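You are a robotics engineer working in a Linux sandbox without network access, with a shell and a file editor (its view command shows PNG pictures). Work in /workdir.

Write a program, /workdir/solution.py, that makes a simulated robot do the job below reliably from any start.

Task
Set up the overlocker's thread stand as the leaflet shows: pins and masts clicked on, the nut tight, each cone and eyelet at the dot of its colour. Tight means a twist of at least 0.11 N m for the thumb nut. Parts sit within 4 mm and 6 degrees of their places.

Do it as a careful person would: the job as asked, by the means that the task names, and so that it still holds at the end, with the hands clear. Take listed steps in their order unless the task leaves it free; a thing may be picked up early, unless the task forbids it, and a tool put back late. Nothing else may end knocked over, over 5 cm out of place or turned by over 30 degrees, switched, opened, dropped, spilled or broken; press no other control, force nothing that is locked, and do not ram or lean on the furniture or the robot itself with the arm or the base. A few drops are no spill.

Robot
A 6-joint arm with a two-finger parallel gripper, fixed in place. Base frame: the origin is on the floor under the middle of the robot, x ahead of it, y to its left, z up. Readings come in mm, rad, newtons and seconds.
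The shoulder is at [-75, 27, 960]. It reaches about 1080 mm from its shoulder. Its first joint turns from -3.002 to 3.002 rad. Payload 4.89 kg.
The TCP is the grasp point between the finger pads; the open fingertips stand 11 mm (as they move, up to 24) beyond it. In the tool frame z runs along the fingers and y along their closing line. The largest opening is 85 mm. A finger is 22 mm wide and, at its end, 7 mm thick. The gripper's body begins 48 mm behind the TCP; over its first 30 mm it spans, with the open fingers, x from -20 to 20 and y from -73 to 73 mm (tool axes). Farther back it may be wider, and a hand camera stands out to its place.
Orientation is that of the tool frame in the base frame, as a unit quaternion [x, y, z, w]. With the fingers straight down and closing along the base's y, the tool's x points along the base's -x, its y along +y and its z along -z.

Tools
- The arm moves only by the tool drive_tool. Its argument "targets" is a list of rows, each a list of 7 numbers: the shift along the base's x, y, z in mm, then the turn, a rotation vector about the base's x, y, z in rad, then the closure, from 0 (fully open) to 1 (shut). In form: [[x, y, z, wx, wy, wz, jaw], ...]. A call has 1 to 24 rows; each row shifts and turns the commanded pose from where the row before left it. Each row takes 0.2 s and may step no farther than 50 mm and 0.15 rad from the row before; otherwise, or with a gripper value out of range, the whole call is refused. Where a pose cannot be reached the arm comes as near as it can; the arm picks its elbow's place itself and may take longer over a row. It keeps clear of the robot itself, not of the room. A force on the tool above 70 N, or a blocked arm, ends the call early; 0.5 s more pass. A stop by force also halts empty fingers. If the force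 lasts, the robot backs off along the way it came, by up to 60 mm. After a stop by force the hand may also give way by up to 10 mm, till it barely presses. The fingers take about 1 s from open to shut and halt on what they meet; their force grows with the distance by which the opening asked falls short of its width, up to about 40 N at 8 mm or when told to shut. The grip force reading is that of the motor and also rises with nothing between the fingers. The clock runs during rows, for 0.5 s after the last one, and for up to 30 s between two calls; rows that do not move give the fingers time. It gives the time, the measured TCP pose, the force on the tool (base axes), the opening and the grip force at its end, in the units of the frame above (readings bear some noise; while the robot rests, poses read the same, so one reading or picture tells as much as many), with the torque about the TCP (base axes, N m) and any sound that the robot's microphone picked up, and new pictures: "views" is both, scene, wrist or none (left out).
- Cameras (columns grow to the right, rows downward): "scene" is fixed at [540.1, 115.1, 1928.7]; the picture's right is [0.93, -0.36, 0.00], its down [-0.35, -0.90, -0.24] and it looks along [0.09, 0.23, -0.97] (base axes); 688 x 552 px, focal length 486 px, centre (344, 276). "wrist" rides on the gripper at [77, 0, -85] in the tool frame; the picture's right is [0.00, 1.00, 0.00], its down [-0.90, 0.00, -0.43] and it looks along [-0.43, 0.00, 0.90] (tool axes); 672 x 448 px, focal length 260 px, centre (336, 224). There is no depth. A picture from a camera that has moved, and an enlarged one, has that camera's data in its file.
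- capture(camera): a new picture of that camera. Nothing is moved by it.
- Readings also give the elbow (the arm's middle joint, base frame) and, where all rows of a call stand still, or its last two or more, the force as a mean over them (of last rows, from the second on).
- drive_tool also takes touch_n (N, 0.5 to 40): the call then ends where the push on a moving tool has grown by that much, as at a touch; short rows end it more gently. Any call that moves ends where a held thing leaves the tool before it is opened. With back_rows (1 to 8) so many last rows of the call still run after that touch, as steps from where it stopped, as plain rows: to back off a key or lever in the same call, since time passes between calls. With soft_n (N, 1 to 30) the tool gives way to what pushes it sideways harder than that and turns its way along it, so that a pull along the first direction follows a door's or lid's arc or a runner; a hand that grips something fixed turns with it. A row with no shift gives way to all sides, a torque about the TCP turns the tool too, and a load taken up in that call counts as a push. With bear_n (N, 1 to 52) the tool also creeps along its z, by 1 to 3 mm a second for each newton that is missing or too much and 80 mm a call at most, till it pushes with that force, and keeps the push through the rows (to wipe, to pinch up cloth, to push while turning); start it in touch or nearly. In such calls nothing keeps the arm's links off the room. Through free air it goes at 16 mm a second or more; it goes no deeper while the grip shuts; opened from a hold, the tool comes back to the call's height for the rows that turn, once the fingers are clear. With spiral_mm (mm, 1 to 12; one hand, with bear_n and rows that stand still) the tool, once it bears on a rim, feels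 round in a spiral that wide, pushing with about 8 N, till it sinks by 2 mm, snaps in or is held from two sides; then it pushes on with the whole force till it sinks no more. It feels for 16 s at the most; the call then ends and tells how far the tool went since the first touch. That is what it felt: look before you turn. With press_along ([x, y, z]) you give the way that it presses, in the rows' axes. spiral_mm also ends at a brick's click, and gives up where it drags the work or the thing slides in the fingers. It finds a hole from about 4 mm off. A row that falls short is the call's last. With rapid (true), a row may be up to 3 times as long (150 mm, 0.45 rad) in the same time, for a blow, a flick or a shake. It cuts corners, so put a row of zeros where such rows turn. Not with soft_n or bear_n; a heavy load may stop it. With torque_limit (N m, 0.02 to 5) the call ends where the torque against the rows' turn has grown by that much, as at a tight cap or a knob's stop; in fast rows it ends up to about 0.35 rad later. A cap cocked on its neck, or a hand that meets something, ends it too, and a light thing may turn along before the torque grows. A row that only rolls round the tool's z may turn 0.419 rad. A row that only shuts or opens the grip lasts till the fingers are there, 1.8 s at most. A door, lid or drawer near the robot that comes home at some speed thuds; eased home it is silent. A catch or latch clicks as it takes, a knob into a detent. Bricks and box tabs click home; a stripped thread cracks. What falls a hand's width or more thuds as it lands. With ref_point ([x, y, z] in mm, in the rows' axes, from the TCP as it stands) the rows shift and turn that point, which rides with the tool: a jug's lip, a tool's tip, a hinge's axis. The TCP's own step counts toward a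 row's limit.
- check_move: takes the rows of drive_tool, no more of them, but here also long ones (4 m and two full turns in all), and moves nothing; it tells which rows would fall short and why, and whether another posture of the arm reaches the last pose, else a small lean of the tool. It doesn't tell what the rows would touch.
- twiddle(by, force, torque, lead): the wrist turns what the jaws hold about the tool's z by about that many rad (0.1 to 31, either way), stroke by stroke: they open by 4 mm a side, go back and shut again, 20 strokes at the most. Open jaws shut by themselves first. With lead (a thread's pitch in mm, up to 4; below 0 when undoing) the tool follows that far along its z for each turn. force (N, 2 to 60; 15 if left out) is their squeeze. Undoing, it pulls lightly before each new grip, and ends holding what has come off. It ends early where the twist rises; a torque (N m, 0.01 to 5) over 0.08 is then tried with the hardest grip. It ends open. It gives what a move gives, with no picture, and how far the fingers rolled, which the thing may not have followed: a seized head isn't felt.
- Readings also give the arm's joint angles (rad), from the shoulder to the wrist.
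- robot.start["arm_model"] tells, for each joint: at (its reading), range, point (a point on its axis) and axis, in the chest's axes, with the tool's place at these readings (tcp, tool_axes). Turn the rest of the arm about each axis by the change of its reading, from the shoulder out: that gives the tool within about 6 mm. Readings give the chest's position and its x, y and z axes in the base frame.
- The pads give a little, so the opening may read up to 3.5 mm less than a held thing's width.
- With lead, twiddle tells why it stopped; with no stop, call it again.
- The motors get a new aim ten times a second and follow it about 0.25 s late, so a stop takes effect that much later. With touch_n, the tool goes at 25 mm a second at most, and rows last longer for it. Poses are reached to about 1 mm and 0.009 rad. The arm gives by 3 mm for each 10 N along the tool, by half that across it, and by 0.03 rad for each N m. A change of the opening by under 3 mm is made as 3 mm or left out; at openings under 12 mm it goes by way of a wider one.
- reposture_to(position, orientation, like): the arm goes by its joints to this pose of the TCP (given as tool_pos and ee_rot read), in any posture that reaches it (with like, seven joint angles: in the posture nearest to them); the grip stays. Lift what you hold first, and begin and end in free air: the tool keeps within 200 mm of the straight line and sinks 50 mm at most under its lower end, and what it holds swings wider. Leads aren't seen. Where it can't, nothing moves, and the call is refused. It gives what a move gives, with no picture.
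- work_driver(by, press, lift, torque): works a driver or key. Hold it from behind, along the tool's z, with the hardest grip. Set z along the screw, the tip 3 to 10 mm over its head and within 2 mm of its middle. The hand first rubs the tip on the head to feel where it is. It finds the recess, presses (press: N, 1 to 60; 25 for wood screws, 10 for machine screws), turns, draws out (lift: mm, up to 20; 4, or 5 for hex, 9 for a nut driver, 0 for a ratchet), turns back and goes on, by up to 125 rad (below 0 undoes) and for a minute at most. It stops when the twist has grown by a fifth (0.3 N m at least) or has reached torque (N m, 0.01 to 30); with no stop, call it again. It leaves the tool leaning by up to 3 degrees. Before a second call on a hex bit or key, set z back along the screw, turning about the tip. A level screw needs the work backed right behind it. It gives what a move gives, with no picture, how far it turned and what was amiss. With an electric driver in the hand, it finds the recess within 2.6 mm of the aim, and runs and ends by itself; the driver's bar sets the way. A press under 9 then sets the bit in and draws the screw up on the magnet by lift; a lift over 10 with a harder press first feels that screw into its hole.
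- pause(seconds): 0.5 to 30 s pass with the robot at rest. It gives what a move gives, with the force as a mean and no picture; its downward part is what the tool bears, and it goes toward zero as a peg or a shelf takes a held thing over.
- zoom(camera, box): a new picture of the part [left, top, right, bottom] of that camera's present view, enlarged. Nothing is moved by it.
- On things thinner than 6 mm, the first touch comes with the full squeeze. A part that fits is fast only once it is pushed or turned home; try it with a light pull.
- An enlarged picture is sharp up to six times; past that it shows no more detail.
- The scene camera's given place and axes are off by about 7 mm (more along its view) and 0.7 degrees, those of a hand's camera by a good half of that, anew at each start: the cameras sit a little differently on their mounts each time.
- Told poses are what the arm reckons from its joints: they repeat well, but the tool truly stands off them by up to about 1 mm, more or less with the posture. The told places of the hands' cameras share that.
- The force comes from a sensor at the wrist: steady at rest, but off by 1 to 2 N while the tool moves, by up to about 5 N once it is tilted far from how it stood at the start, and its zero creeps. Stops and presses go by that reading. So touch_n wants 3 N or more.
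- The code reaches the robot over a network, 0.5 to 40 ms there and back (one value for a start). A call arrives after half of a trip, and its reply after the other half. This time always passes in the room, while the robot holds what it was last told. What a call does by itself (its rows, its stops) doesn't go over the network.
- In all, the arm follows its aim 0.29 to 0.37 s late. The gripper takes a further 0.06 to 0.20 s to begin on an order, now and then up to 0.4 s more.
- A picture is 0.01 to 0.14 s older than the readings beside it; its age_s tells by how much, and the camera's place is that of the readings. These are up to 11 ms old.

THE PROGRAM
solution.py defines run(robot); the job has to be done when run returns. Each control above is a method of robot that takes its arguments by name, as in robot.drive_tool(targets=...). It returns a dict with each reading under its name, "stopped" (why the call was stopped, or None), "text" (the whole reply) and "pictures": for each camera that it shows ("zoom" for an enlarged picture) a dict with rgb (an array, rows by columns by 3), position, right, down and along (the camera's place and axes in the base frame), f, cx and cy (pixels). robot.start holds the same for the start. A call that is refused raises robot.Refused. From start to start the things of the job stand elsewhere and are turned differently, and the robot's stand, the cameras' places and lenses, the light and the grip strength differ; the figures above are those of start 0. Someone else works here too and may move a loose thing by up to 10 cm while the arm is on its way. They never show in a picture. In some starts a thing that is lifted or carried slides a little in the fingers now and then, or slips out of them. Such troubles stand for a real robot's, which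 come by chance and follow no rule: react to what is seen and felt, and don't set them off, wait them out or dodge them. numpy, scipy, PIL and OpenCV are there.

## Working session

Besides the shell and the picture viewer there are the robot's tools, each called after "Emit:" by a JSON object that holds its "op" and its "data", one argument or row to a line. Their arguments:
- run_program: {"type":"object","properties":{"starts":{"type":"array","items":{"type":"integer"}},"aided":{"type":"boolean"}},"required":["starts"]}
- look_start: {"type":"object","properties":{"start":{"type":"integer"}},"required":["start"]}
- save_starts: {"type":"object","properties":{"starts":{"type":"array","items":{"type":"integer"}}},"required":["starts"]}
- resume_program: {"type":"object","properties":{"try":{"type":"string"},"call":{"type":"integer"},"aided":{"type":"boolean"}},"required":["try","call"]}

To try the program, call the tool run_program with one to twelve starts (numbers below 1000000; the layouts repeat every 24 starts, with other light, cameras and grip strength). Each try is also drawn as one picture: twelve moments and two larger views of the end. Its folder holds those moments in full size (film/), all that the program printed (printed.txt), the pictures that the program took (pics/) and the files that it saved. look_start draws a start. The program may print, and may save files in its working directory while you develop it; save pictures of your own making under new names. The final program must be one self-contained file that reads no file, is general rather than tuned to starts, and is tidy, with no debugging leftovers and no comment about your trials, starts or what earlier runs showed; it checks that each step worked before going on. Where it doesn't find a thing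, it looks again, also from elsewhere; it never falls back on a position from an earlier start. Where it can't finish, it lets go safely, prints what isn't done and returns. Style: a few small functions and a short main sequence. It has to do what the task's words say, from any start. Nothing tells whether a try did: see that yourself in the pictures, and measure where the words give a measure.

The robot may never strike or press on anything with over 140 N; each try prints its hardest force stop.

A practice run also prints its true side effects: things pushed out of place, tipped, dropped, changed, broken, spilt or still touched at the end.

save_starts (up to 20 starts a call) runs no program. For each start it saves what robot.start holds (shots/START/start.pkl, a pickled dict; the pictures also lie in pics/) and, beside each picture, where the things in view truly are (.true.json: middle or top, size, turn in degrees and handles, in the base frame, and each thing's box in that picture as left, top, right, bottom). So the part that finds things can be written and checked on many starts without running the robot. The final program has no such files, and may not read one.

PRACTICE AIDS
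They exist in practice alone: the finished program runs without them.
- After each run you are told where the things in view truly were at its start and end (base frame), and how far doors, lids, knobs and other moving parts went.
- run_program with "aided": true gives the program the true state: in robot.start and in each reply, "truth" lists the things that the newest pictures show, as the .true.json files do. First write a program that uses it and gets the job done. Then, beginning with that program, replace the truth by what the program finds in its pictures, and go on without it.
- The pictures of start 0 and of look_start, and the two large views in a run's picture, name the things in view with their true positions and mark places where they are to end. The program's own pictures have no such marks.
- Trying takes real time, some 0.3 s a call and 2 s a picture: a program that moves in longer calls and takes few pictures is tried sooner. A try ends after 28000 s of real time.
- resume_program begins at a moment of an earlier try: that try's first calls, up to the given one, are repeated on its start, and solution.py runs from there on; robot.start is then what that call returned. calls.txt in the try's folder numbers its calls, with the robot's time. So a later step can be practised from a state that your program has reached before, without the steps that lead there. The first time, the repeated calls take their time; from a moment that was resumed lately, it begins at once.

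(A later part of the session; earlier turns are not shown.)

```bash
cd /workdir && ls runs | tail -12; grep -c "" runs/040_*/printed.txt; grep -n "Setback\|Traceback\|Error" runs/040_*/printed.txt | cut -c1-220
```

```text
038_start84
038_start87
038_start89
039_start67
040_start240
040_start241
040_start242
040_start243
040_start244
040_start245
040_start246
040_start247
runs/040_start240/printed.txt:290
runs/040_start241/printed.txt:351
runs/040_start242/printed.txt:281
runs/040_start243/printed.txt:310
runs/040_start244/printed.txt:105
runs/040_start245/printed.txt:279
runs/040_start246/printed.txt:296
runs/040_start247/printed.txt:295
runs/040_start241/printed.txt:138:Setback: the arm stopped short (stopped in row 6: the held thing left the tool; the commanded pose is now the measured one).
runs/040_start241/printed.txt:335:Setback: the arm stopped short (stopped in row 8: the held thing left the tool; the commanded pose is now the measured one).
runs/040_start243/printed.txt:140:Setback: the cone holder is not where it should be.
runs/040_start244/printed.txt:29:Setback: the arm stopped short (stopped in row 7: the held thing left the tool; the commanded pose is now the measured one).
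runs/040_start244/printed.txt:59:Setback: the arm stopped short (stopped in row 6: the held thing left the tool; the commanded pose is now the measured one).
runs/040_start245/printed.txt:5:Setback: the arm stopped short (out of reach).
```

```bash
cd /workdir && cat src/a_core.py src/b_vision.py
```

```text
"""Assembles the overlocker's thread stand in the order of its leaflet.

Lengths are in mm and angles in rad; poses are 4 x 4 matrices in the robot's base frame.
"""
from contextlib import suppress
from dataclasses import dataclass, field, replace
from functools import cache, cached_property, partial
from heapq import heappop, heappush
from itertools import pairwise, product

import cv2
import numpy as np
from scipy.ndimage import minimum_filter1d
from scipy.optimize import least_squares
from scipy.spatial import cKDTree
from scipy.spatial.transform import Rotation

# ---------------------------------------------------------------- geometry

EX, EY, UP = np.eye(3)
DEG = np.pi / 180


class Setback(Exception):
    """A step did not work out and has to be taken up again."""


def dot(a, b):
    return np.einsum("...k,...k", a, b)


def cross(a, b):
    return a[..., [1, 2, 0]] * b[..., [2, 0, 1]] - a[..., [2, 0, 1]] * b[..., [1, 2, 0]]


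def norm(v):
    return np.sqrt(dot(v, v))


def unit(v):
    return v / np.maximum(norm(v), 1e-9)[..., None]


def frame(position, axes=np.eye(3)):
    position = np.asarray(position, float)
    pose = np.zeros(np.broadcast_shapes(position.shape[:-1], axes.shape[:-2]) + (4, 4))
    pose[..., :3, :3], pose[..., :3, 3], pose[..., 3, 3] = axes, position, 1
    return pose


def turn(axis, angle=1.0):
    return frame([0, 0, 0], Rotation.from_rotvec(np.multiply.outer(angle, axis)).as_matrix())


def twist(step):
    """The pose for a shift and a rotation vector, given as six numbers."""
    step = np.asarray(step, float)
    return frame(step[..., :3], Rotation.from_rotvec(step[..., 3:]).as_matrix())


def apply(pose, points):
    return np.atleast_2d(points) @ np.swapaxes(pose[..., :3, :3], -1, -2) + pose[..., None, :3, 3]


def between(start, goal):
    """The shift and rotation vector, in base axes, that take one pose to another."""
    spin = Rotation.from_matrix(goal[:3, :3] @ start[:3, :3].T).as_rotvec()
    return np.r_[goal[:3, 3] - start[:3, 3], spin]


def raised(pose, height):
    return frame(np.multiply.outer(height, UP)) @ pose


def segment_distance(points, a, b):
    along = np.clip(dot(points - a, b - a) / dot(b - a, b - a), 0, 1)
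    return norm(points - a - along[..., None] * (b - a))


inv = np.linalg.inv

# ---------------------------------------------------------------- the robot

SHOULDER = np.array([60.0, 0.0, 960.0])
UPPER_ARM, FOREARM, SIDESTEP, WRIST, HAND = 425.0, 392.0, 134.0, 100.0, 242.1
JOINT_LOW = np.array([-1.9, -0.12, 0.15, 0.4, 0.3, -2.95])
JOINT_HIGH = np.array([1.75, 1.9, 2.7, 4.5, 2.84, 2.95])
CAMERA = frame([77, 0, -85]) @ turn(EY, -25.45 * DEG) @ turn(UP, 90 * DEG)
FULL_OPENING = 85.0
EASY_REACH, FARTHEST = 630.0, 1070.0   # from the shoulder, for a thing on the table
NUT_REACH, CONE_REACH = 860.0, 995.0   # likewise, for the post and for the place from which an outer cone comes in


def skeleton(joints):
    """The elbow, the three wrist joints and the tool's pose at these joint angles."""
    swivel, shoulder, elbow, pitch, lean, roll = np.moveaxis(joints, -1, 0)[..., None]
    out = np.cos(swivel) * EX + np.sin(swivel) * EY
    left = cross(UP, out)
    bend = SHOULDER + UPPER_ARM * (np.sin(shoulder) * out + np.cos(shoulder) * UP)
    first = bend + FOREARM * (np.sin(shoulder + elbow) * out + np.cos(shoulder + elbow) * UP)
    link = np.cos(pitch - shoulder - elbow) * out + np.sin(pitch - shoulder - elbow) * UP
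    z = np.sin(lean) * cross(left, link) + np.cos(lean) * left
    x = -np.cos(roll) * link - np.sin(roll) * cross(z, link)
    second = first + SIDESTEP * left
    third = second + WRIST * link
    return bend, first, second, third, frame(third + HAND * z, np.stack([x, cross(z, x), z], -1))


def joints_for(pose):
    """Joint angles, elbow up, for tool poses; out of reach, the elbow comes out straight."""
    x, z = pose[..., :3, 0], pose[..., :3, 2]
    wrist = pose[..., :3, 3] - HAND * z - SHOULDER
    swivel = np.arctan2(wrist[..., 1], wrist[..., 0])
    swivel = swivel - np.arcsin(np.minimum(SIDESTEP / norm(wrist[..., :2]), 1))
    out = np.stack([np.cos(swivel), np.sin(swivel), 0 * swivel], -1)
    left = cross(UP, out)
    link = unit(cross(z, left))
    ahead, above = dot(wrist - WRIST * link, out), dot(wrist - WRIST * link, UP)
    stretch = (ahead ** 2 + above ** 2 - UPPER_ARM ** 2 - FOREARM ** 2) / (2 * UPPER_ARM * FOREARM)
    elbow = np.arccos(np.clip(stretch, -1, 1))
    shoulder = np.arctan2(ahead, above)
    shoulder = shoulder - np.arctan2(FOREARM * np.sin(elbow), UPPER_ARM + FOREARM * np.cos(elbow))
    pitch = shoulder + elbow + np.arctan2(link[..., 2], dot(link, out))
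    lean = np.arccos(np.clip(dot(z, left), -1, 1))
    roll = np.arctan2(-dot(x, cross(z, link)), -dot(x, link))
    return np.stack([swivel, shoulder, elbow, pitch, lean, roll], -1)


def fingertip(opening):
    """How far the fingertips stand beyond the TCP; their linkage swings them forward as they shut."""
    return np.sqrt(57.15 ** 2 - (opening / 2 - 5.2) ** 2) - 32.8


@cache
def hand_boxes(opening):
    """Lower and upper corners, in the tool frame, of the fingers, the palm and what is fixed to it."""
    y, z = opening / 2, fingertip(opening)
    finger = np.array([[[-11, y, z - 38], [11, y + 7, z]],
                       [[-8, y + 7, z - 40], [8, y + 14, z - 6]],
                       [[-19, y, -50], [19, y + 30, z - 39]],
                       [[-15, 30, -92], [15, 63 + y / 4, -36]]])
    rest = np.array([[[-20, -44, -96], [20, 44, -47]],
                     [[35, -13, -122], [95, 13, -80]],
                     [[-54, -20, -117], [-31, 20, -79]]])
    return np.concatenate([finger, np.sort(finger * [1, -1, 1], axis=1), rest])


def box_corners(boxes):
    return boxes[:, list(product((0, 1), repeat=3)), [0, 1, 2]]


# ---------------------------------------------------------------- the parts


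@dataclass
class Solid:
    """A convex piece of a part: a lower and an upper outline; a flat mark where the two coincide."""
    colour: str
    rims: np.ndarray

    @property
    def corners(self):
        return self.rims.reshape(-1, 3)

    def surface(self, spacing=7.0):
        """Points spread over the sides and the top."""
        loop = np.concatenate([self.rims, self.rims[:, :1]], 1)
        run = np.r_[0, np.cumsum(norm(np.diff(loop[0], axis=0)))]
        stops = np.linspace(0, run[-1], int(run[-1] / spacing) + 5)
        low, high = (np.stack([np.interp(stops, run, c) for c in rim.T], 1) for rim in loop)
        middle = self.rims[1].mean(0)
        sides = np.linspace(low, high, int(norm(high - low).max() / spacing) + 2)
        top = np.linspace(high, 0 * high + middle, int(norm(high - middle).max() / (2 * spacing)) + 2)
        return np.concatenate([sides, top]).reshape(-1, 3)


def round_solid(colour, z0, z1, r0, r1=None, x=0.0, y=0.0):
    a = np.linspace(0, 2 * np.pi, 48, endpoint=False)
    return Solid(colour, np.array([np.c_[x + r * np.cos(a), y + r * np.sin(a), 0 * a + z]
                                   for r, z in ((r0, z0), (r1 or r0, z1))]))


def box_solid(colour, z0, z1, length, width=None, y=0.0, bevel=0.6):
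    a, b = length / 2, (width or length) / 2
    half = np.array([[a, b - bevel], [a - bevel, b], [bevel - a, b], [-a, b - bevel]])
    outline = np.r_[half, -half] + [0, y]
    return Solid(colour, np.array([np.c_[outline, np.full(8, z)] for z in (z0, z1)]))


@dataclass(eq=False)
class Part:
    """A kind of part. Its origin is the middle of its foot and its z runs up its axis."""
    name: str
    solids: list
    marks: list = field(default_factory=list)
    sides: int = 0            # ways round in which it fits; 0 for any
    rests: tuple = (0,)       # tilts of its axis, in degrees, at which it stays on the table
    grips: tuple = ()         # height on the axis and width, for each place to hold it by
    depth: float = 0.0        # how far it goes on after it first meets its seat
    push: float = 0.0         # N, to send it home
    clicks: bool = False
    lean: float = 60.0        # degrees that the tool may lean while it is put on
    slides: tuple = (0,)      # how far over its seat it may be let go, where the hand has no room lower down

    @cached_property
    def points(self):
        return np.concatenate([solid.surface() for solid in self.solids])

    @cached_property
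    def boxes(self):
        return np.array([[solid.corners.min(0), solid.corners.max(0)] for solid in self.solids])

    @cached_property
    def middle(self):
        return UP * self.points[:, 2].max() / 2

    @cached_property
    def anchor(self):
        """The piece by whose colour it is spotted."""
        return self.marks[2] if self.marks else self.solids[0]

    @cached_property
    def radius(self):
        return norm(self.points - self.middle).max()

    def resting(self, tilt, level):
        """Its pose at rest on a level, with its middle over the origin."""
        pose = turn(EY, tilt * DEG) @ frame(-self.middle)
        return raised(pose, level - apply(pose, self.points)[:, 2].min())

    def spins(self, step=15):
        return turn(UP, np.arange(0, 360, 360 / self.sides if self.sides else step) * DEG)


ROW = {"yellow": -117.0, "green": -39.0, "red": 39.0, "blue": 117.0}
PLATE, STUD_Y, POST_Y, DOT_Y, POST_WIDTH = 12.0, -13.0, 51.0, -61.0, 14.0

BASE = Part("base", [box_solid("white", 0, PLATE, 330, 149.5, bevel=2),
                     box_solid("metal", PLATE, 32, POST_WIDTH, y=POST_Y)]
            + [round_solid("metal", PLATE, 20, 4, x=x, y=STUD_Y) for x in ROW.values()],
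            [round_solid(colour, PLATE, PLATE, 9, x=x, y=DOT_Y) for colour, x in ROW.items()], sides=1)
PIN = Part("spool pin", [round_solid("white", 0, 11, 12), round_solid("white", 11, 12, 12, 11),
                         round_solid("white", 12, 64.5, 4), round_solid("white", 64.5, 66, 4, 2.6)],
           rests=(0, 98.5), grips=((40, 8), (50, 8), (28, 8), (60, 8), (6, 24)), depth=8, push=25, clicks=True)
HOLDER = Part("cone holder", [round_solid("black", 0, 31.7, 25.3, 21.3)],
              rests=(0, 97, 180), grips=((17, 50), (23, 49)), depth=54, push=8)
MAST = Part("long mast", [box_solid("black", 0, 24, 31.8, bevel=1), box_solid("metal", 24, 125, 12)],
            sides=4, rests=(0, 95.6), grips=((60, 12), (80, 12), (108, 12), (12, 32)), depth=20, push=28, clicks=True)
EXTENSION = Part("mast extension", [box_solid("black", 0, 25, 26, bevel=1), box_solid("metal", 25, 83, 12),
                                    box_solid("black", 83, 89, 22), box_solid("metal", 89, 100, 11.6),
                                    round_solid("metal", 100, 112, 2.9)],
                 sides=4, rests=(0, 91.8), grips=((86, 22), (64, 12), (46, 12), (12, 26)),
                 depth=22, push=28, clicks=True)
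BAR = Part("guide bar", [box_solid("white", 0, 12, 256, 21.8)]
           + [round_solid(colour, 0, 11.5, 9, x=x, y=-17) for colour, x in ROW.items()],
           [round_solid(colour, 12, 12, 6.6, x=x) for colour, x in ROW.items()]
           + [box_solid("hole", 12, 12, 12.5, bevel=0.1)], sides=1, grips=((6, 22),), depth=11, push=8)
NUT = Part("thumb nut", [round_solid("black", 0, 15.6, 12.4)],
           rests=(0, 90, 180), grips=((9, 26), (13, 26), (3, 26)), depth=11, push=6, lean=0)
CONES = {colour: Part(f"{colour} cone",
                      [round_solid(colour, 14, 97.5, 31.3, 21.5), round_solid(colour, 97.5, 99.5, 21.5, 17.5),
                       round_solid("card", 0, 14, 32, 30.8), round_solid("card", 99.5, 109.5, 17.25, 16.25)],
                      rests=(0, 96.7), grips=((90, 48), (70, 53), (104, 45), (45, 59)), depth=66, push=6,
                      slides=(0, 12, 24)) for colour in ROW}


@dataclass(eq=False)
class Seat:
    """The place of a part on the finished stand, in the base's frame."""
    part: Part
    place: tuple
    covered: bool = False   # by the guide bar, so that the part has to come in from a side


LEAFLET = [[Seat(PIN, (x, STUD_Y, PLATE)) for x in ROW.values()],
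           [Seat(HOLDER, (x, STUD_Y, 24)) for x in ROW.values()],
           [Seat(MAST, (0, POST_Y, PLATE))],
           [Seat(EXTENSION, (0, POST_Y, 115))],
           [Seat(BAR, (0, POST_Y, 204))],
           [Seat(NUT, (0, POST_Y, 216))],
           [Seat(CONES[colour], (x, STUD_Y, PLATE), covered=True) for colour, x in ROW.items()]]


@dataclass(eq=False)
class Thing:
    """One part in the room."""
    part: Part
    pose: np.ndarray = None   # as last seen; None while it is lost
    seat: Seat = None         # where it has been put on
    fast: bool = True         # false for a nut that would not come tight
    elusive: bool = False     # a search has missed it, so that a faint sight of it will have to do
    setbacks: int = 0
    trace: np.ndarray = None  # where it was when it got lost

    def lose(self):
        self.trace, self.pose, self.seat = self.middle, None, None

    @property
    def points(self):
        return apply(self.pose, self.part.points)

    @property
    def shapes(self):
        return [apply(self.pose, solid.corners) for solid in self.part.solids]

    @property
    def middle(self):
        return apply(self.pose, self.part.middle)[0]

    @property
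    def slant(self):
        """The angle of its axis to the vertical, in degrees."""
        return np.arccos(np.clip(self.pose[2, 2], -1, 1)) / DEG

    @property
    def tilt(self):
        """The nearest tilt at which it can rest."""
        return min(self.part.rests, key=lambda tilt: abs(tilt - self.slant))

    @property
    def upright(self):
        return self.slant < 25


# ---------------------------------------------------------------- seeing

# Mean and spread of (brightness, red over blue, green over both), as logarithms and against the wood.
COLOURS = {"wood": ((-0.1, 0.005, 0.0), (0.22, 0.035, 0.018)),
           "white": ((0.08, -0.2, -0.03), (0.25, 0.06, 0.02)),
           "black": ((-0.95, -0.22, -0.04), (0.4, 0.11, 0.035)),
           "red": ((-0.7, 0.75, -0.48), (0.4, 0.25, 0.13)),
           "green": ((-0.8, -0.38, 0.48), (0.4, 0.15, 0.12)),
           "blue": ((-0.7, -1.05, -0.13), (0.4, 0.25, 0.06)),
           "yellow": ((-0.4, 1.05, 0.42), (0.4, 0.3, 0.12)),
           "other": ((-0.4, 0.3, 0.0), (0.7, 0.6, 0.3))}
PLATE_TINT = (0.13, -0.25, -0.03)
GONE, RECOGNISED, BEYOND_DOUBT = 0.47, 0.6, 0.75
LEAST_OUTLINE = 15   # points of an outline that have to be in sight for it to be judged
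USUAL_TABLE_HEIGHT = 740.0


def blurred(image, sigma):
    return cv2.GaussianBlur(np.float32(image), (0, 0), sigma)


def disc(radius):
    size = 2 * int(round(radius)) + 1
    return cv2.getStructuringElement(cv2.MORPH_ELLIPSE, (size, size))


def grown(mask, pixels):
    return cv2.dilate(mask, disc(pixels))


def largest_patch(mask, radius):
    """The largest patch of a mask that a disc can sweep, with its holes filled, and its border."""
    mask = cv2.morphologyEx(mask, cv2.MORPH_OPEN, disc(radius))
    border = max(cv2.findContours(mask, cv2.RETR_EXTERNAL, cv2.CHAIN_APPROX_NONE)[0], key=cv2.contourArea)
< truncated lines 359-507 >
...cale(apply(pose, part.middle)[0])
    spread = np.array(spread, float)
    free = np.flatnonzero(spread)
    travel = spread * ([1] * 3 + [part.radius] * 3)
    view = view.around(apply(pose, part.points), norm(travel) * scale + 15)
    grid = max(1.0, 1.5 / scale, (np.prod(2 * travel[free]) / 3000) ** (1 / len(free)))
    steps = np.array(list(product(*(np.arange(-n, n + 1) * s / max(n, 1) for s, n in zip(spread, travel // grid)))))

    def moved(step):
        return pivot @ twist(step) @ inv(pivot) @ pose

    def residuals(values, matches):
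        step[free] = values
        return np.r_[misfit(view, moved(step), matches), values / spread[free] * np.sqrt(len(matches[0]) + 1) / 6]

    scores = outline_scores(view, part, pose, moved(steps), max(1.0, 0.4 * grid * scale))
    step = steps[np.argmax(scores - 0.03 * norm(steps[:, free] / spread[free]))]
    for reach in np.maximum(np.array([1.5, 1.0, 0.5]) * grid * scale, 2.2):
        step[free] = least_squares(residuals, step[free], args=(edge_matches(view, part, moved(step), reach),),
                                   loss="cauchy", f_scale=reach / 4, x_scale=spread[free], max_nfev=15).x
    pose = moved(step)
    return pose, outline_scores(view, part, pose, pose[None], max(1.0, 0.35 * scale))[0]


def right_way_round(view, nut):
    """The nut's pose, turned over if the face that a view shows belies it: only its foot has a bore."""
    facing = unit(view.pose[:3, 3] - nut.middle) @ nut.pose[:3, 2]
    face = nut.pose @ frame(NUT.middle * (1 + np.sign(facing)))
    rings = np.multiply.outer([1, 7], turn(UP, np.arange(12) * 30 * DEG)[:, :3, 0])
    inner, outer = np.median(sample(colour_features(view.rgb, 0.5), view.project(apply(face, rings)))[..., 0], 1)
    if abs(facing) > 0.5 and (inner < outer - 0.3) == (facing > 0):
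        return nut.pose @ frame(2 * NUT.middle) @ turn(EY, np.pi)
    return nut.pose


def likeness(tints, mean, spread):
    off = cv2.transform(tints, np.c_[np.eye(3), np.negative(mean)] / np.c_[list(spread)])
    return np.exp(-dot(off, off) / 2) / np.prod(spread).item() ** 0.5 + 1e-12


def background(features, seen, usual, tolerance):
    """The colour that a bare surface has at each cell, under the light that falls there."""
    coarse, seen = features[::8, ::8], seen[::8, ::8]
    alike = seen & (abs(coarse - usual)[..., 1:] < (0.09, 0.05)).all(-1)
    local = np.median(coarse[alike], 0) if alike.sum() > 20 else np.float32(usual)
    for _ in range(6):
        bare = (seen & (abs(coarse - local) < tolerance).all(-1))[..., None]
        spread = blurred(np.dstack([coarse * bare, bare]), 4)
        local = (spread[..., :3] + 0.02 * local) / (spread[..., 3:] + 0.02)
    return cv2.resize(local, features.shape[1::-1])


class Ground:
    """A picture laid out on the table's level: each cell's likelihood of each colour, and its edges."""
    CELL = 1.5

    def __init__(self, view, level, bounds, wood):
        pixels = np.dstack(np.indices(view.hidden.shape)[::-1])
        rays = unit(view.rays(pixels))
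        usable = view.shows(pixels) & (rays[..., 2] < -0.55)
        footprint = view.cast(view.pose[:3, 3] + np.r_[[-UP], rays[usable][::50]], level)
        low, high = np.clip([footprint.min(0) - 130, footprint.max(0) + 130], *bounds)[:, :2]
        self.view, self.level, self.corner = view, level, low
        origin, *axes = view.local(self.place(np.array([[0, 0], [1, 0], [0, 1]])))
        lens = np.array([[view.f, 0, view.centre[0]], [0, view.f, view.centre[1]], [0, 0, 1]])
        laid_out = partial(cv2.warpPerspective, M=lens @ np.c_[(axes - origin).T, origin],
                           dsize=((high - low) / self.CELL).astype(int) + 32,
                           flags=cv2.WARP_INVERSE_MAP | cv2.INTER_LINEAR)
        self.seen = laid_out(np.uint8(usable)) > 0
        self.seen[[0, -1]] = self.seen[:, [0, -1]] = False
        features = blurred(laid_out(colour_features(view.rgb, 0.7), borderMode=cv2.BORDER_REPLICATE), 0.6)
        tints = features - background(features, self.seen, wood, (0.35, 0.05, 0.03))
        odds = np.stack([likeness(tints, *colour) for colour in COLOURS.values()])
        odds /= odds.sum(0)
        self.colours, self.tints = dict(zip(COLOURS, np.float16(odds))), np.float16(tints)
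        self.wood = self.seen & (self.colours["wood"] > 0.5)
        self.edges = edge_directions(*gradients(blurred(features, 0.6), 0.8))
        self.blank(~self.seen)

    def place(self, cells):
        return np.concatenate([self.corner + self.CELL * cells, np.full(cells.shape[:-1] + (1,), self.level)], -1)

    def cells(self, points):
        return (self.view.cast(points, self.level)[..., :2] - self.corner) / self.CELL

    def mask(self, shapes, margin=0.0):
        mask = np.zeros(self.seen.shape, np.uint8)
        for corners in shapes:
            fill(mask, self.cells(corners))
        return grown(mask, margin / self.CELL) > 0

    def share_seen(self, thing):
        cells = self.cells(thing.points)
        inside = ((cells > 20) & (cells < np.array(self.seen.shape[::-1]) - 20)).all(1)
        return (inside * sample(np.float32(self.seen), cells[None])[0]).mean()

    def share_bare(self, thing):
        """How much of a thing's main piece is seen to be bare ground instead, allowing for the camera's error."""
        cells = np.argwhere(self.mask(thing.shapes[:1]))[:, ::-1]
        shifts = np.array(list(product((-3, 0, 3), repeat=2)))
        bare = np.uint8(self.seen & (self.colours["wood"] > 0.5))
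        return sample(bare, cells + shifts[:, None]).mean(1).min() if len(cells) else 0.0

    def blank(self, mask):
        """Lets these cells speak neither for nor against any part."""
        for likelihood in self.colours.values():
            likelihood[mask] = 0.45
        self.edges[mask], self.seen[mask] = 0, False

    def explain(self, thing):
        """Takes a known thing out of the search, but for cells of a bright colour that it does not have."""
        shapes, own = thing.shapes, [solid.colour for solid in thing.part.solids]
        if thing.part is BASE:
            self.bare_plate(self.mask(shapes[:1], 3) & self.seen)
            dots = self.mask([apply(thing.pose, mark.corners) for mark in BASE.marks], 2)
            self.blank(dots & (self.colours["white"] + self.colours["black"] < 0.6))
            shapes = shapes[1:]
        foreign = sum(self.colours[colour] for colour in ROW if colour not in own) > 0.8
        self.blank(self.mask(shapes, 2) & ~(foreign & self.seen))

    def bare_plate(self, plate):
        """Lets the base's plate count as bare ground; white parts on it are of a warmer hue."""
        tints = np.float32(self.tints)
        warmth = (tints - background(tints, plate, PLATE_TINT, (0.25, 0.025, 0.02)))[..., 1]
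        white = self.colours["white"]
        parts = cv2.morphologyEx(white * np.clip(warmth / 0.02 - 1, 0, 1), cv2.MORPH_OPEN, np.ones((3, 3)))
        self.colours["wood"][plate] += (white - parts)[plate]
        white[plate] = parts[plate]

    def scores(self, part, pose, reach):
        """How well, up to 1, the part's silhouette fits for each shift of up to reach (mm) from a pose."""
        eye = self.view.pose[:3, 3]
        shapes = [(solid.colour, apply(pose, solid.corners)) for solid in part.solids]
        shapes.sort(key=lambda shape: -norm(shape[1].mean(0) - eye) * (not part.marks))
        if (eye - pose[:3, 3]) @ pose[:3, 2] > 0:
            shapes += [(mark.colour, apply(pose, mark.corners)) for mark in part.marks]
        layers = [(colour, self.cells(corners)) for colour, corners in shapes]
        every = np.concatenate([cells for _, cells in layers])
        low, slack = np.floor(every.min(0)).astype(int) - 5, int(reach / self.CELL)
        high = np.ceil(every.max(0)).astype(int) + 5
        if (low < slack).any() or (high + slack > self.seen.shape[::-1]).any():
            return np.zeros((2 * slack + 1,) * 2, np.float32)
        names = list(dict.fromkeys(colour for colour, _ in layers))
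        labels = np.zeros((high - low)[::-1], np.uint8)
        for colour, cells in layers:
            fill(labels, cells - low, names.index(colour) + 1)
        body = np.uint8(labels > 0)
        masks = {name: labels == k + 1 for k, name in enumerate(names) if name in COLOURS}
        masks["wood"] = grown(body, 4) > grown(body, 1)
        gx, gy = (cv2.Sobel(blurred(body, 0.6), -1, *order) for order in ((1, 0), (0, 1)))
        window = np.s_[low[1] - slack:high[1] + slack, low[0] - slack:high[0] + slack]
        edges = np.dstack([gx * gx - gy * gy, 2 * gx * gy]) / ((gx * gx + gy * gy).sum() + 1e-6)
        score = 0.45 * cv2.matchTemplate(self.edges[window], np.float32(edges), cv2.TM_CCORR)
        for name, mask in masks.items():
            patch, template = np.float32(self.colours[name][window]), np.float32(mask / max(mask.sum(), 1))
            score += 0.55 / len(masks) * cv2.matchTemplate(patch, template, cv2.TM_CCORR)
        return score

    def match(self, part, pose, reach):
        """The best of these scores and its pose."""
        scores = self.scores(part, pose, reach)
        _, best, _, cell = cv2.minMaxLoc(scores)
        return best, frame(np.r_[(np.array(cell) - len(scores) // 2) * self.CELL, 0]) @ pose

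    def support(self, thing):
        """The score of a thing where it is, making up in part for what is hidden of it."""
        return 0.25 + (self.match(thing.part, thing.pose, 2)[0] - 0.25) / max(self.share_seen(thing), 0.6)

    def follow(self, part, pose, degrees):
        """Like match, but the part may also have turned a little on the table."""
        pivot = frame(apply(pose, part.middle)[0])
        turns = np.linspace(-degrees, degrees, 7) * DEG if part.sides or abs(pose[2, 2]) < 0.9 else [0.0]
        tries = [self.match(part, pivot @ turn(UP, angle) @ inv(pivot) @ pose, 24) for angle in turns]
        return self.match(part, max(tries, key=lambda t: t[0])[1], 5)

    def seeds(self, solid):
        """The middles of those patches, amid wood, that have about the colour and girth of a solid."""
        depth = blurred(cv2.distanceTransform(np.uint8(self.colours[solid.colour] > 0.5), cv2.DIST_L2, 5), 1.5)
        depth, girth = depth * self.CELL, np.ptp(solid.corners[:, 0]) / 2
        peaks = (depth >= grown(depth, 6)) & (depth > 0.3 * girth) & (depth < 1.7 * girth + 4)
        company = cv2.blur(np.float32(np.where(self.seen, self.colours["wood"], 1)), (80, 80))
        return self.place(cv2.connectedComponentsWithStats(np.uint8(peaks & (company > 0.08)))[3][1:])

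    def search(self, part, level_at):
        """Poses of the part at rest, the best one for each patch of its colour."""
        found = []
        for seed, tilt in product(self.seeds(part.anchor), part.rests):
            rest = part.resting(tilt, level_at(seed))
            spot = apply(rest, part.anchor.corners.mean(0))[0]
            pivot, rest = frame(self.view.cast(seed, spot[2]) * [1, 1, 0]), frame(spot * [-1, -1, 0]) @ rest
            step = 5 if part.marks else 12
            span = 360 if tilt % 180 else 360 / part.sides if part.sides else 1
            trial = cache(lambda yaw: self.match(part, pivot @ turn(UP, yaw * DEG) @ rest, 0.2 * part.radius + 8))
            yaw = max(np.arange(0, span, step), key=lambda yaw: trial(yaw)[0])
            if trial(yaw)[0] > 0.4:
                found.append(self.follow(part, trial(yaw)[1], step / 2)[1])
        return found


def verdict(grounds, thing):
    """How well those pictures that show a thing best bear it out; standing is the likelier."""
    shares = np.array([ground.share_seen(thing) for ground in grounds])
    scores = [ground.match(thing.part, thing.pose, 5)[0]
              for ground, share in zip(grounds, shares) if share > max(shares.max() - 0.15, 0.6)]
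    return np.mean(sorted(scores)[-2:] or 0) - 0.03 * (not thing.upright)


def sightings(grounds, solid, places):
    """Those few of a grid of places at which several pictures show a patch of a solid's colour and girth."""
    blur, votes = np.ptp(solid.corners[:, 0]) / 4 / Ground.CELL, 0
    for ground in grounds:
        patches = ground.colours[solid.colour] * ground.seen
        votes += sample(blurred(patches, blur) - blurred(patches, 3 * blur), ground.cells(places)) / len(grounds)
    for _ in range(4):
        best = np.unravel_index(votes.argmax(), votes.shape)
        if votes[best] < 0.1:
            break
        print(f"      sighting {solid.colour} {places[best]} {votes[best]:.2f}")  #DEV
        yield places[best]
        votes[norm(places - places[best]) < 45] = 0


def triangulate(grounds, part, pose, reach):
    """Shifts a part any way, by up to reach, to where several pictures bear it out best; returns score and pose."""
    middle, steps = apply(pose, part.middle), np.linspace(-reach, reach, 13)
    shifts, total = np.stack(np.meshgrid(steps, steps, steps), -1).reshape(1, -1, 3), 0
    for ground in grounds:
        scores = ground.scores(part, pose, 1.7 * reach)
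        total += sample(scores, ground.cells(middle + shifts) - ground.cells(middle) + len(scores) // 2) / len(grounds)
    total -= np.maximum(grounds[0].level - apply(pose, part.points)[:, 2].min() - shifts[..., 2], 0) / 50
    return total.max(), frame(shifts[0, total.argmax()]) @ pose


def fit_any_way(grounds, part, place):
    """The pose, however tilted, that several pictures show for a part with its anchor near a place."""
    def trial(angles, pivot, place, reach):
        pose = frame(place, Rotation.from_euler("ZYX", angles, degrees=True).as_matrix()) @ frame(-pivot)
        return *triangulate(grounds, part, pose, reach), np.array(angles)

    def climb(best):
        for step in (12, 6, 3, 1.5):
            while True:
                place = apply(best[1], part.middle)[0]
                tries = [trial(best[2] + step * way, part.middle, place, 2 + step / 2) for way in np.array(ways)]
                best, before = max(tries, key=lambda t: t[0]), best
                if best[0] < before[0] + 0.002:
                    break
        return best

    ways = list(product((-1, 0, 1), (-1, 0, 1), [0]))
    starts = [(heading, tilt, 0) for tilt in range(0, 181, 20)
              for heading in range(0, 360 if tilt % 180 else 90 if part.sides else 1, 18)]
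    if part is BAR:
        ways += [(0, 0, -3), (0, 0, 3)]
        starts = [(heading, tilt, roll) for heading in range(0, 360, 8)
                  for tilt, roll in ((0, 0), (20, 0), (-20, 0), (45, 0), (-45, 0), (0, 90), (0, -90), (0, 180))]
    tries = [trial(angles, part.anchor.corners.mean(0), place, 0.2 * part.radius + 10) for angles in starts]
    distinct = []
    for score, pose, angles in sorted(tries, key=lambda t: -t[0]):
        if len(distinct) < 4 and all(norm(pose[:3, 2] - other[:3, 2]) > 0.5 for _, other, _ in distinct):
            distinct.append((score, pose, angles))
    return max(map(climb, distinct), key=lambda t: t[0])[1]
```

```bash
cd /workdir && cut -c1-260 runs/040_start244/printed.txt
```

```text
@call 0 clock 0.0 real 0 cpu 0
   base in [0.69 0.6 ]
   camera [3.48 0.05 0.56] [-0.08 -0.14 -0.34] base [659.23 525.68 741.05] [0.22 0.18 0.18 0.16 0.13 0.09 0.08 0.07]
   base in [0.79]
   look round [626.65 498.68 740.  ] call 33
   found blue cone 0.87 [288.67 661.51 795.8 ] 0 
   found green cone 0.83 [430.09 475.91 795.8 ] 0 
   found red cone 0.83 [444.51 700.13 795.8 ] 0 
   found yellow cone 0.80 [367.27 817.42 795.8 ] 0 
   found guide bar 0.68 [579.36 235.55 747.05] 0 
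   found cone holder 0.90 [935.57 266.87 756.9 ] 0 
   found cone holder 0.89 [766.91 203.29 756.9 ] 0 
   found cone holder 0.88 [795.   309.81 756.9 ] 0 
   found cone holder 0.88 [605.47 324.63 756.9 ] 0 
   found thumb nut 0.90 [727.54  93.67 748.85] 0 
   found long mast 0.75 [1008.89  187.95  753.12] 96 
   found mast extension 0.83 [899.08 191.61 797.05] 0 
   found spool pin 0.82 [472.46 383.58 749.67] 98 
   found spool pin 0.78 [329.15 529.   749.67] 98 
   found spool pin 0.69 [230.   536.99 749.67] 98 
   found spool pin 0.68 [188.49 607.27 749.67] 98 
@call 33 clock 63.0 real 194 cpu 54
   examine spool pin 0.85 [228.5  538.49 749.67] moved [-1.5  1.5  0. ] 
   plan spool pin cost 304 w 8 askew 0.0 up 1 seat False lean 39->60 q [ 0.85  0.74  1.56  1.71  1.23 -2.68] -> [ 1.51  0.99  1.61  3.2   2.49 -2.28]
   confirm spool pin 0.71 [-2.44 -1.52] 
   grip 7.6 slip [ 0.13 -0.46 -0.05] [-0.03  0.05 -0.38] force [1.0, 0.6, -0.1]
   route 16 nodes of 326 least 16 lows [29 47 45 26 24 38 32 36]
   ! 43 drive_tool stopped in row 7: the held thing left the tool; the commanded pose is now the measured one None
Setback: the arm stopped short (stopped in row 7: the held thing left the tool; the commanded pose is now the measured one).
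   last: clock: 120.3 | tool_pos: [241.9, 591.8, 831.4] | ee_rot: [0.965, 0.232, -0.063, 0.1] | ft_force: [0.1, 0.5, -0.2] | ft_torque: [-0.06, 0.01, -0.01] | gripper_width: 0.0 | gripper_force: 20.7 | joint angles: [1.07, 0.602, 0.0, 1.564, 1.934, 1.611, -2.5
   found spool pin 0.75 [410.15 600.47 749.67] 98 
@call 51 clock 129.2 real 332 cpu 78
   examine spool pin 0.86 [185.49 607.27 749.67] moved [-4.5  1.5  0. ] 
   plan spool pin cost 341 w 8 askew 0.0 up 1 seat False lean 29->70 q [ 0.96  0.66  1.74  2.17  1.13 -2.07] -> [ 1.56  1.04  1.45  2.51  2.79 -1.59]
   confirm spool pin 0.64 [ 0.59 -1.2 ] 
   grip 7.6 slip [-0.12  0.49  0.31] [-0.22 -0.24 -0.15] force [0.3, 0.1, -0.2]
   route 15 nodes of 430 least 10 lows [29 18 19 36 37 53 18 24]
   down [ 0.68  0.   -0.96]
@call 64 clock 179.1 real 410 cpu 98
   examine spool pin 0.86 [180.7  705.   774.05] moved [0. 0. 0.] 
   plan spool pin cost 0 w 8 askew 0.0 up 1 seat True lean 0->0 q [ 1.21  0.75  1.47  2.22  1.57 -0.1 ] -> [ 0.7   0.95  1.04  2.    1.57 -0.1 ]
   confirm spool pin 0.86 [-0.28  0.38] 
   grip 8.0 slip [ 0.12 -0.27  0.01] [ 0.14 -0.18 -0.11] force [-0.6, 0.5, -0.1]
   route 15 nodes of 721 least 16 lows [34 35 35 68 68 36 36 36]
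   hold 0.79 slide -0.7 38 [0. 0.]
   base 0.98 [0.17 0.25 0.08]
   touch [-0.23 -0.1   6.31] [-0.7, 0.0, 0.0] [-0.02, -0.1, 0.0]
      bear [588.3, 619.7, 801.1] [-4.8, -4.3, 23.3] [-0.23, 0.09, 0.0] None
   pressed [-0.13 -0.1  -0.89] [-1.2, -1.3, 7.2] snap
   base 0.97 [-0.36 -0.86 -0.12]
   confirm spool pin 0.83 [-0.68  0.51] 
@call 84 clock 230.7 real 497 cpu 116
   examine spool pin 0.87 [327.65 529.   749.67] moved [-1.5  0.   0. ] 
   plan spool pin cost 374 w 8 askew 0.0 up -0 seat False lean 2->2 q [0.87 0.58 1.89 2.49 1.58 0.54] -> [1.25 0.83 1.41 2.26 1.58 0.55]
   confirm spool pin 0.93 [ 0.14 -0.04] 
   grip 7.6 slip [-0.37 -0.03 -0.53] [ 0.14 -0.22 -0.29] force [-0.4, 0.6, -0.2]
   route 10 nodes of 125 least 21 lows [36 35 33 30 26]
   ! 94 drive_tool stopped in row 6: the held thing left the tool; the commanded pose is now the measured one None
Setback: the arm stopped short (stopped in row 6: the held thing left the tool; the commanded pose is now the measured one).
   last: clock: 259.6 | tool_pos: [213.4, 612.8, 798.5] | ee_rot: [-0.265, 0.964, 0.004, 0.014] | ft_force: [-0.5, 0.4, -0.4] | ft_torque: [-0.05, -0.08, -0.01] | gripper_width: 0.0 | gripper_force: 23.5 | joint angles: [1.117, 0.585, 0.0, 1.77, 2.379, 1.587, 
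   found spool pin 0.72 [283.27 556.26 749.67] 98 
@call 102 clock 267.3 real 557 cpu 133
   examine spool pin 0.87 [473.96 382.08 749.67] moved [ 1.5 -1.5  0. ] 
   plan spool pin cost 385 w 8 askew 0.0 up -0 seat False lean 2->2 q [ 0.51  0.53  1.98  2.52  1.55 -1.35] -> [1.25 0.83 1.41 2.26 1.58 0.55]
   confirm spool pin 0.87 [-0.09 -0.4 ] 
   grip 8.0 slip [0.2  0.34 0.17] [0.37 0.08 0.13] force [-0.8, 0.3, -0.3]
   route 22 nodes of 833 least 21 lows [29 29 61 30 30 61 61 92 59 26 25]
   down [-0.08 -0.32  0.  ]
@call 117 clock 315.0 real 619 cpu 147
   examine spool pin 0.87 [160.48 725.51 749.67] moved [1.5 0.  0. ] 
   plan spool pin cost 283 w 8 askew 0.0 up 1 seat False lean 44->55 q [1.15 1.29 0.47 1.03 1.3  0.3 ] -> [ 1.17  0.89  2.03  3.87  1.39 -0.13]
   confirm spool pin 0.81 [-0.41 -0.37] 
   grip 8.0 slip [ 0.04 -0.01  0.12] [ 0.33 -0.36 -0.3 ] force [0.2, 1.5, -0.1]
   route 17 nodes of 316 least 22 lows [36 44 32 37 27 34 26 34 24]
   down [-0.14  0.3  -1.35]
@call 131 clock 355.3 real 677 cpu 162
   examine spool pin 0.88 [159.05 706.93 774.05] moved [0.  1.5 0. ] 
   plan spool pin cost 0 w 8 askew 0.0 up 1 seat True lean 0->0 q [1.24 0.75 1.48 2.23 1.57 0.11] -> [0.6  0.9  1.15 2.05 1.57 0.07]
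   confirm spool pin 0.85 [-0.07 -0.18] 
   grip 8.0 slip [ 0.36 -0.03  0.01] [-0.32  0.07  0.25] force [-0.9, 0.1, -0.3]
   route 18 nodes of 905 least 16 lows [29 30 31 31 32 33 34 34 35]
   hold 0.72 slide -0.4 38 [0. 0.]
   base 0.98 [0.68 0.8  0.09]
   touch [-0.18 -0.37  7.37] [-0.7, 0.1, -0.6] [-0.05, -0.05, 0.0]
      bear [628.5, 552.6, 801.3] [-6.6, -4.7, 23.6] [-0.19, 0.06, 0.0] None
   pressed [-0.28 -0.27 -0.43] [-2.6, -1.6, 6.4] snap
   base 0.97 [-0.36 -0.43 -0.05]
   confirm spool pin 0.80 [-0.57  0.49] 
@call 151 clock 399.9 real 741 cpu 176
   examine spool pin 0.85 [410.15 601.97 749.67] moved [0. 0. 0.] 
   plan spool pin cost 296 w 8 askew 0.0 up 1 seat False lean 34->65 q [ 0.73  0.73  1.96  3.2   1.26 -0.5 ] -> [0.57 1.02 1.15 1.25 0.76 0.51]
   confirm spool pin 0.72 [0.12 0.7 ] 
^^^^^^^^^^^^
  File "solution.py", line 938, in update
    bare = ground.share_bare(thing)
  File "solution.py", line 608, in share_bare
    return sample(bare, cells + shifts[:, None]).mean(1).min() if len(cells) else 0.0
           ~~~~~~^^^^^^^^^^^^^^^^^^^^^^^^^^^^^^^
  File "solution.py", line 364, in sample
    return cv2.remap(image, x, y, cv2.INTER_LINEAR, borderMode=cv2.BORDER_REPLICATE)
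           ~~~~~~~~~^^^^^^^^^^^^^^^^^^^^^^^^^^^^^^^^^^^^^^^^^^^^^^^^^^^^^^^^^^^^^^^^
cv2.error: OpenCV(4.12.0) /io/opencv/modules/imgproc/src/imgwarp.cpp:1713: error: (-215:Assertion failed) dst.cols < SHRT_MAX && dst.rows < SHRT_MAX && src.cols < SHRT_MAX && src.rows < SHRT_MAX in function 'remap'

 taken
end calls 157 real 768 cpu 187 mem 484
```

```bash
cd /workdir && sed -n 30,185p src/b_vision.py
```

```text
def largest_patch(mask, radius):
    """The largest patch of a mask that a disc can sweep, with its holes filled, and its border."""
    mask = cv2.morphologyEx(mask, cv2.MORPH_OPEN, disc(radius))
    border = max(cv2.findContours(mask, cv2.RETR_EXTERNAL, cv2.CHAIN_APPROX_NONE)[0], key=cv2.contourArea)
    return cv2.fillPoly(np.zeros_like(mask), [border], 1), border[:, 0]


def sample(image, pixels):
    x, y = np.moveaxis(pixels.astype(np.float32), -1, 0)
    return cv2.remap(image, x, y, cv2.INTER_LINEAR, borderMode=cv2.BORDER_REPLICATE)


def fill(mask, pixels, value=1):
    hull = cv2.convexHull(np.clip(pixels * 16, -1e6, 1e6).astype(np.int32))
    cv2.fillConvexPoly(mask, hull, value, cv2.LINE_8, 4)


def opposed(rgb):
    red, green, blue = cv2.split(rgb)
    return np.dstack([(red + green + blue) / 3, red - blue, green - (red + blue) / 2])


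def colour_features(rgb, blur):
    return opposed(np.log(blurred(rgb, blur) + 4))


def gradients(features, blur):
    """Colour gradients along x and y, scaled so that a faint but true edge measures about 1."""
    return [cv2.Sobel(features * np.float32([1, 2.5, 2.5]), -1, *order, scale=blur * 5) for order in ((1, 0), (0, 1))]


def edge_directions(gx, gy):
    """Cosine and sine of twice the angle of each edge, fading to nothing where the edge is weak."""
    return np.dstack([dot(gx, gx) - dot(gy, gy), 2 * dot(gx, gy)]) / (dot(gx, gx) + dot(gy, gy) + 1)[..., None]


@dataclass(eq=False)
class View:
    """A picture with its camera, and a mask of the pixels that something hides."""
    rgb: np.ndarray
    hidden: np.ndarray
    pose: np.ndarray
    f: float
    centre: np.ndarray
    camera: str = "wrist"

    @classmethod
    def of(cls, reading, camera):
        picture = reading["pictures"][camera]
        axes = np.array([picture[name] for name in ("right", "down", "along")]).T
        return cls(picture["rgb"], np.zeros(picture["rgb"].shape[:2], np.uint8), frame(picture["position"], axes),
                   picture["f"], np.array([picture["cx"], picture["cy"]]) - 0.5, camera)

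    @cached_property
    def slopes(self):
        light = blurred(self.rgb, 5).mean(-1, keepdims=True) + 4
        return [slope / light for slope in gradients(opposed(blurred(self.rgb, 0.9)), 0.9)]

    def local(self, points):
        return (points - self.pose[:3, 3]) @ self.pose[:3, :3]

    def project(self, points):
        local = self.local(points)
        return self.f * local[..., :2] / np.maximum(local[..., 2:], 1) + self.centre

    def shows(self, pixels):
        inside = ((pixels > 3) & (pixels < np.array(self.hidden.shape[::-1]) - 4)).all(-1)
        return inside & (sample(self.hidden, pixels.reshape(-1, *pixels.shape[-2:])) == 0).reshape(inside.shape)

    def rays(self, pixels):
        return np.dstack([(pixels - self.centre) / self.f, np.ones(pixels.shape[:2])]) @ self.pose[:3, :3].T

    def scale(self, point):
        """Pixels for each mm at this point."""
        return self.f / max(self.local(point)[2], 30)

    def cast(self, points, level):
        """Where the rays through these points meet a level."""
        rays = points - self.pose[:3, 3]
        return self.pose[:3, 3] + rays * (level - self.pose[2, 3]) / np.minimum(rays[..., 2:], -1e-3)

    def without(self, shapes):
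        """The same view, with what these convex shapes cover marked as hidden."""
        cover = np.zeros_like(self.hidden)
        for corners in shapes:
            if self.local(corners)[:, 2].min() > 5:
                fill(cover, self.project(corners))
        return replace(self, hidden=self.hidden | grown(cover, 3))

    def around(self, points, margin):
        pixels, size = self.project(points), np.array(self.hidden.shape[::-1])
        low = np.clip(pixels.min(0) - margin, 0, size - 16).astype(int)
        high = np.clip(pixels.max(0) + margin, low + 16, size).astype(int)
        window = np.s_[low[1]:high[1], low[0]:high[0]]
        return replace(self, rgb=self.rgb[window], hidden=self.hidden[window], centre=self.centre - low)


def outline(view, part, pose):
    """Visible points of the part's outline (part frame), their normals in the picture and their weights."""
    solids = part.solids[:1 if part is BASE else None]
    cover = np.zeros_like(view.hidden)
    for solid in solids:
        fill(cover, view.project(apply(pose, solid.corners)))
    found = []
    for solid, is_mark in [(s, False) for s in solids] + [(s, True) for s in part.marks]:
        pixels = view.project(apply(pose, solid.corners))
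        ring = cv2.convexHull(pixels.astype(np.float32), returnPoints=False)[:, 0]
        ring = np.r_[ring, ring[0]]
        run = np.r_[0, np.cumsum(norm(np.diff(pixels[ring], axis=0)))]
        stops = np.linspace(0, run[-1], min(int(run[-1] / (1.0 if is_mark else 2.5)), 200), endpoint=False)
        points = np.stack([np.interp(stops, run, c) for c in solid.corners[ring].T], 1)
        normals = unit(np.diff(pixels[ring], axis=0))[np.searchsorted(run, stops, "right") - 1, ::-1] * [1, -1]
        pixels = view.project(apply(pose, points))
        good = view.shows(pixels) & (is_mark | (sample(cover, (pixels + 2.5 * normals)[None])[0] == 0))
        weight = 1.0 if solid.colour in COLOURS and (is_mark or part is not BASE) else 0.4
        found.append((points[good], normals[good], np.full(good.sum(), weight)))
    return [np.concatenate(column) for column in zip(*found)]


def outline_scores(view, part, pose, trials, blur):
    """How well, up to 1, edges in the picture run along the outline at each of the trial poses."""
    points, normals, weights = outline(view, part, pose)
    if len(points) < LEAST_OUTLINE:
        return np.zeros(len(trials))
    directions = edge_directions(*gradients(colour_features(view.rgb, blur), blur))
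    wanted = np.c_[normals[:, 0] ** 2 - normals[:, 1] ** 2, 2 * normals.prod(1)] * (weights / weights.sum())[:, None]
    return np.einsum("tpk,pk->t", sample(directions, view.project(apply(trials, points))), wanted)


def edge_matches(view, part, pose, reach):
    """For each outline point, the strongest edge within reach (pixels) along its normal."""
    points, normals, weights = outline(view, part, pose)
    if not len(points):
        return points, normals, normals, weights
    line = view.project(apply(pose, points))[:, None] + normals[:, None] * np.linspace(-reach, reach, 33)[:, None]
    gx, gy = (sample(slope, line) for slope in view.slopes)
    strength = norm(gx * normals[:, :1, None] + gy * normals[:, 1:, None])
    peaks = (strength / np.maximum(strength.max(1, keepdims=True), 1e-6)) ** 16
    targets = (line * peaks[..., None]).sum(1) / np.maximum(peaks.sum(1), 1e-6)[:, None]
    return points, normals, targets, weights * np.minimum(strength.max(1) / 2, 1)


def misfit(view, pose, matches):
    points, normals, targets, weights = matches
    return dot(view.project(apply(pose, points)) - targets, normals) * weights


def locate(view, part, pose, pivot, spread):
    """Fits the part's outline to the picture and returns the pose and its score.

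    The part may shift along and turn about the axes of pivot by up to the six numbers in spread.
    """
    scale = view.scale(apply(pose, part.middle)[0])
    spread = np.array(spread, float)
    free = np.flatnonzero(spread)
```

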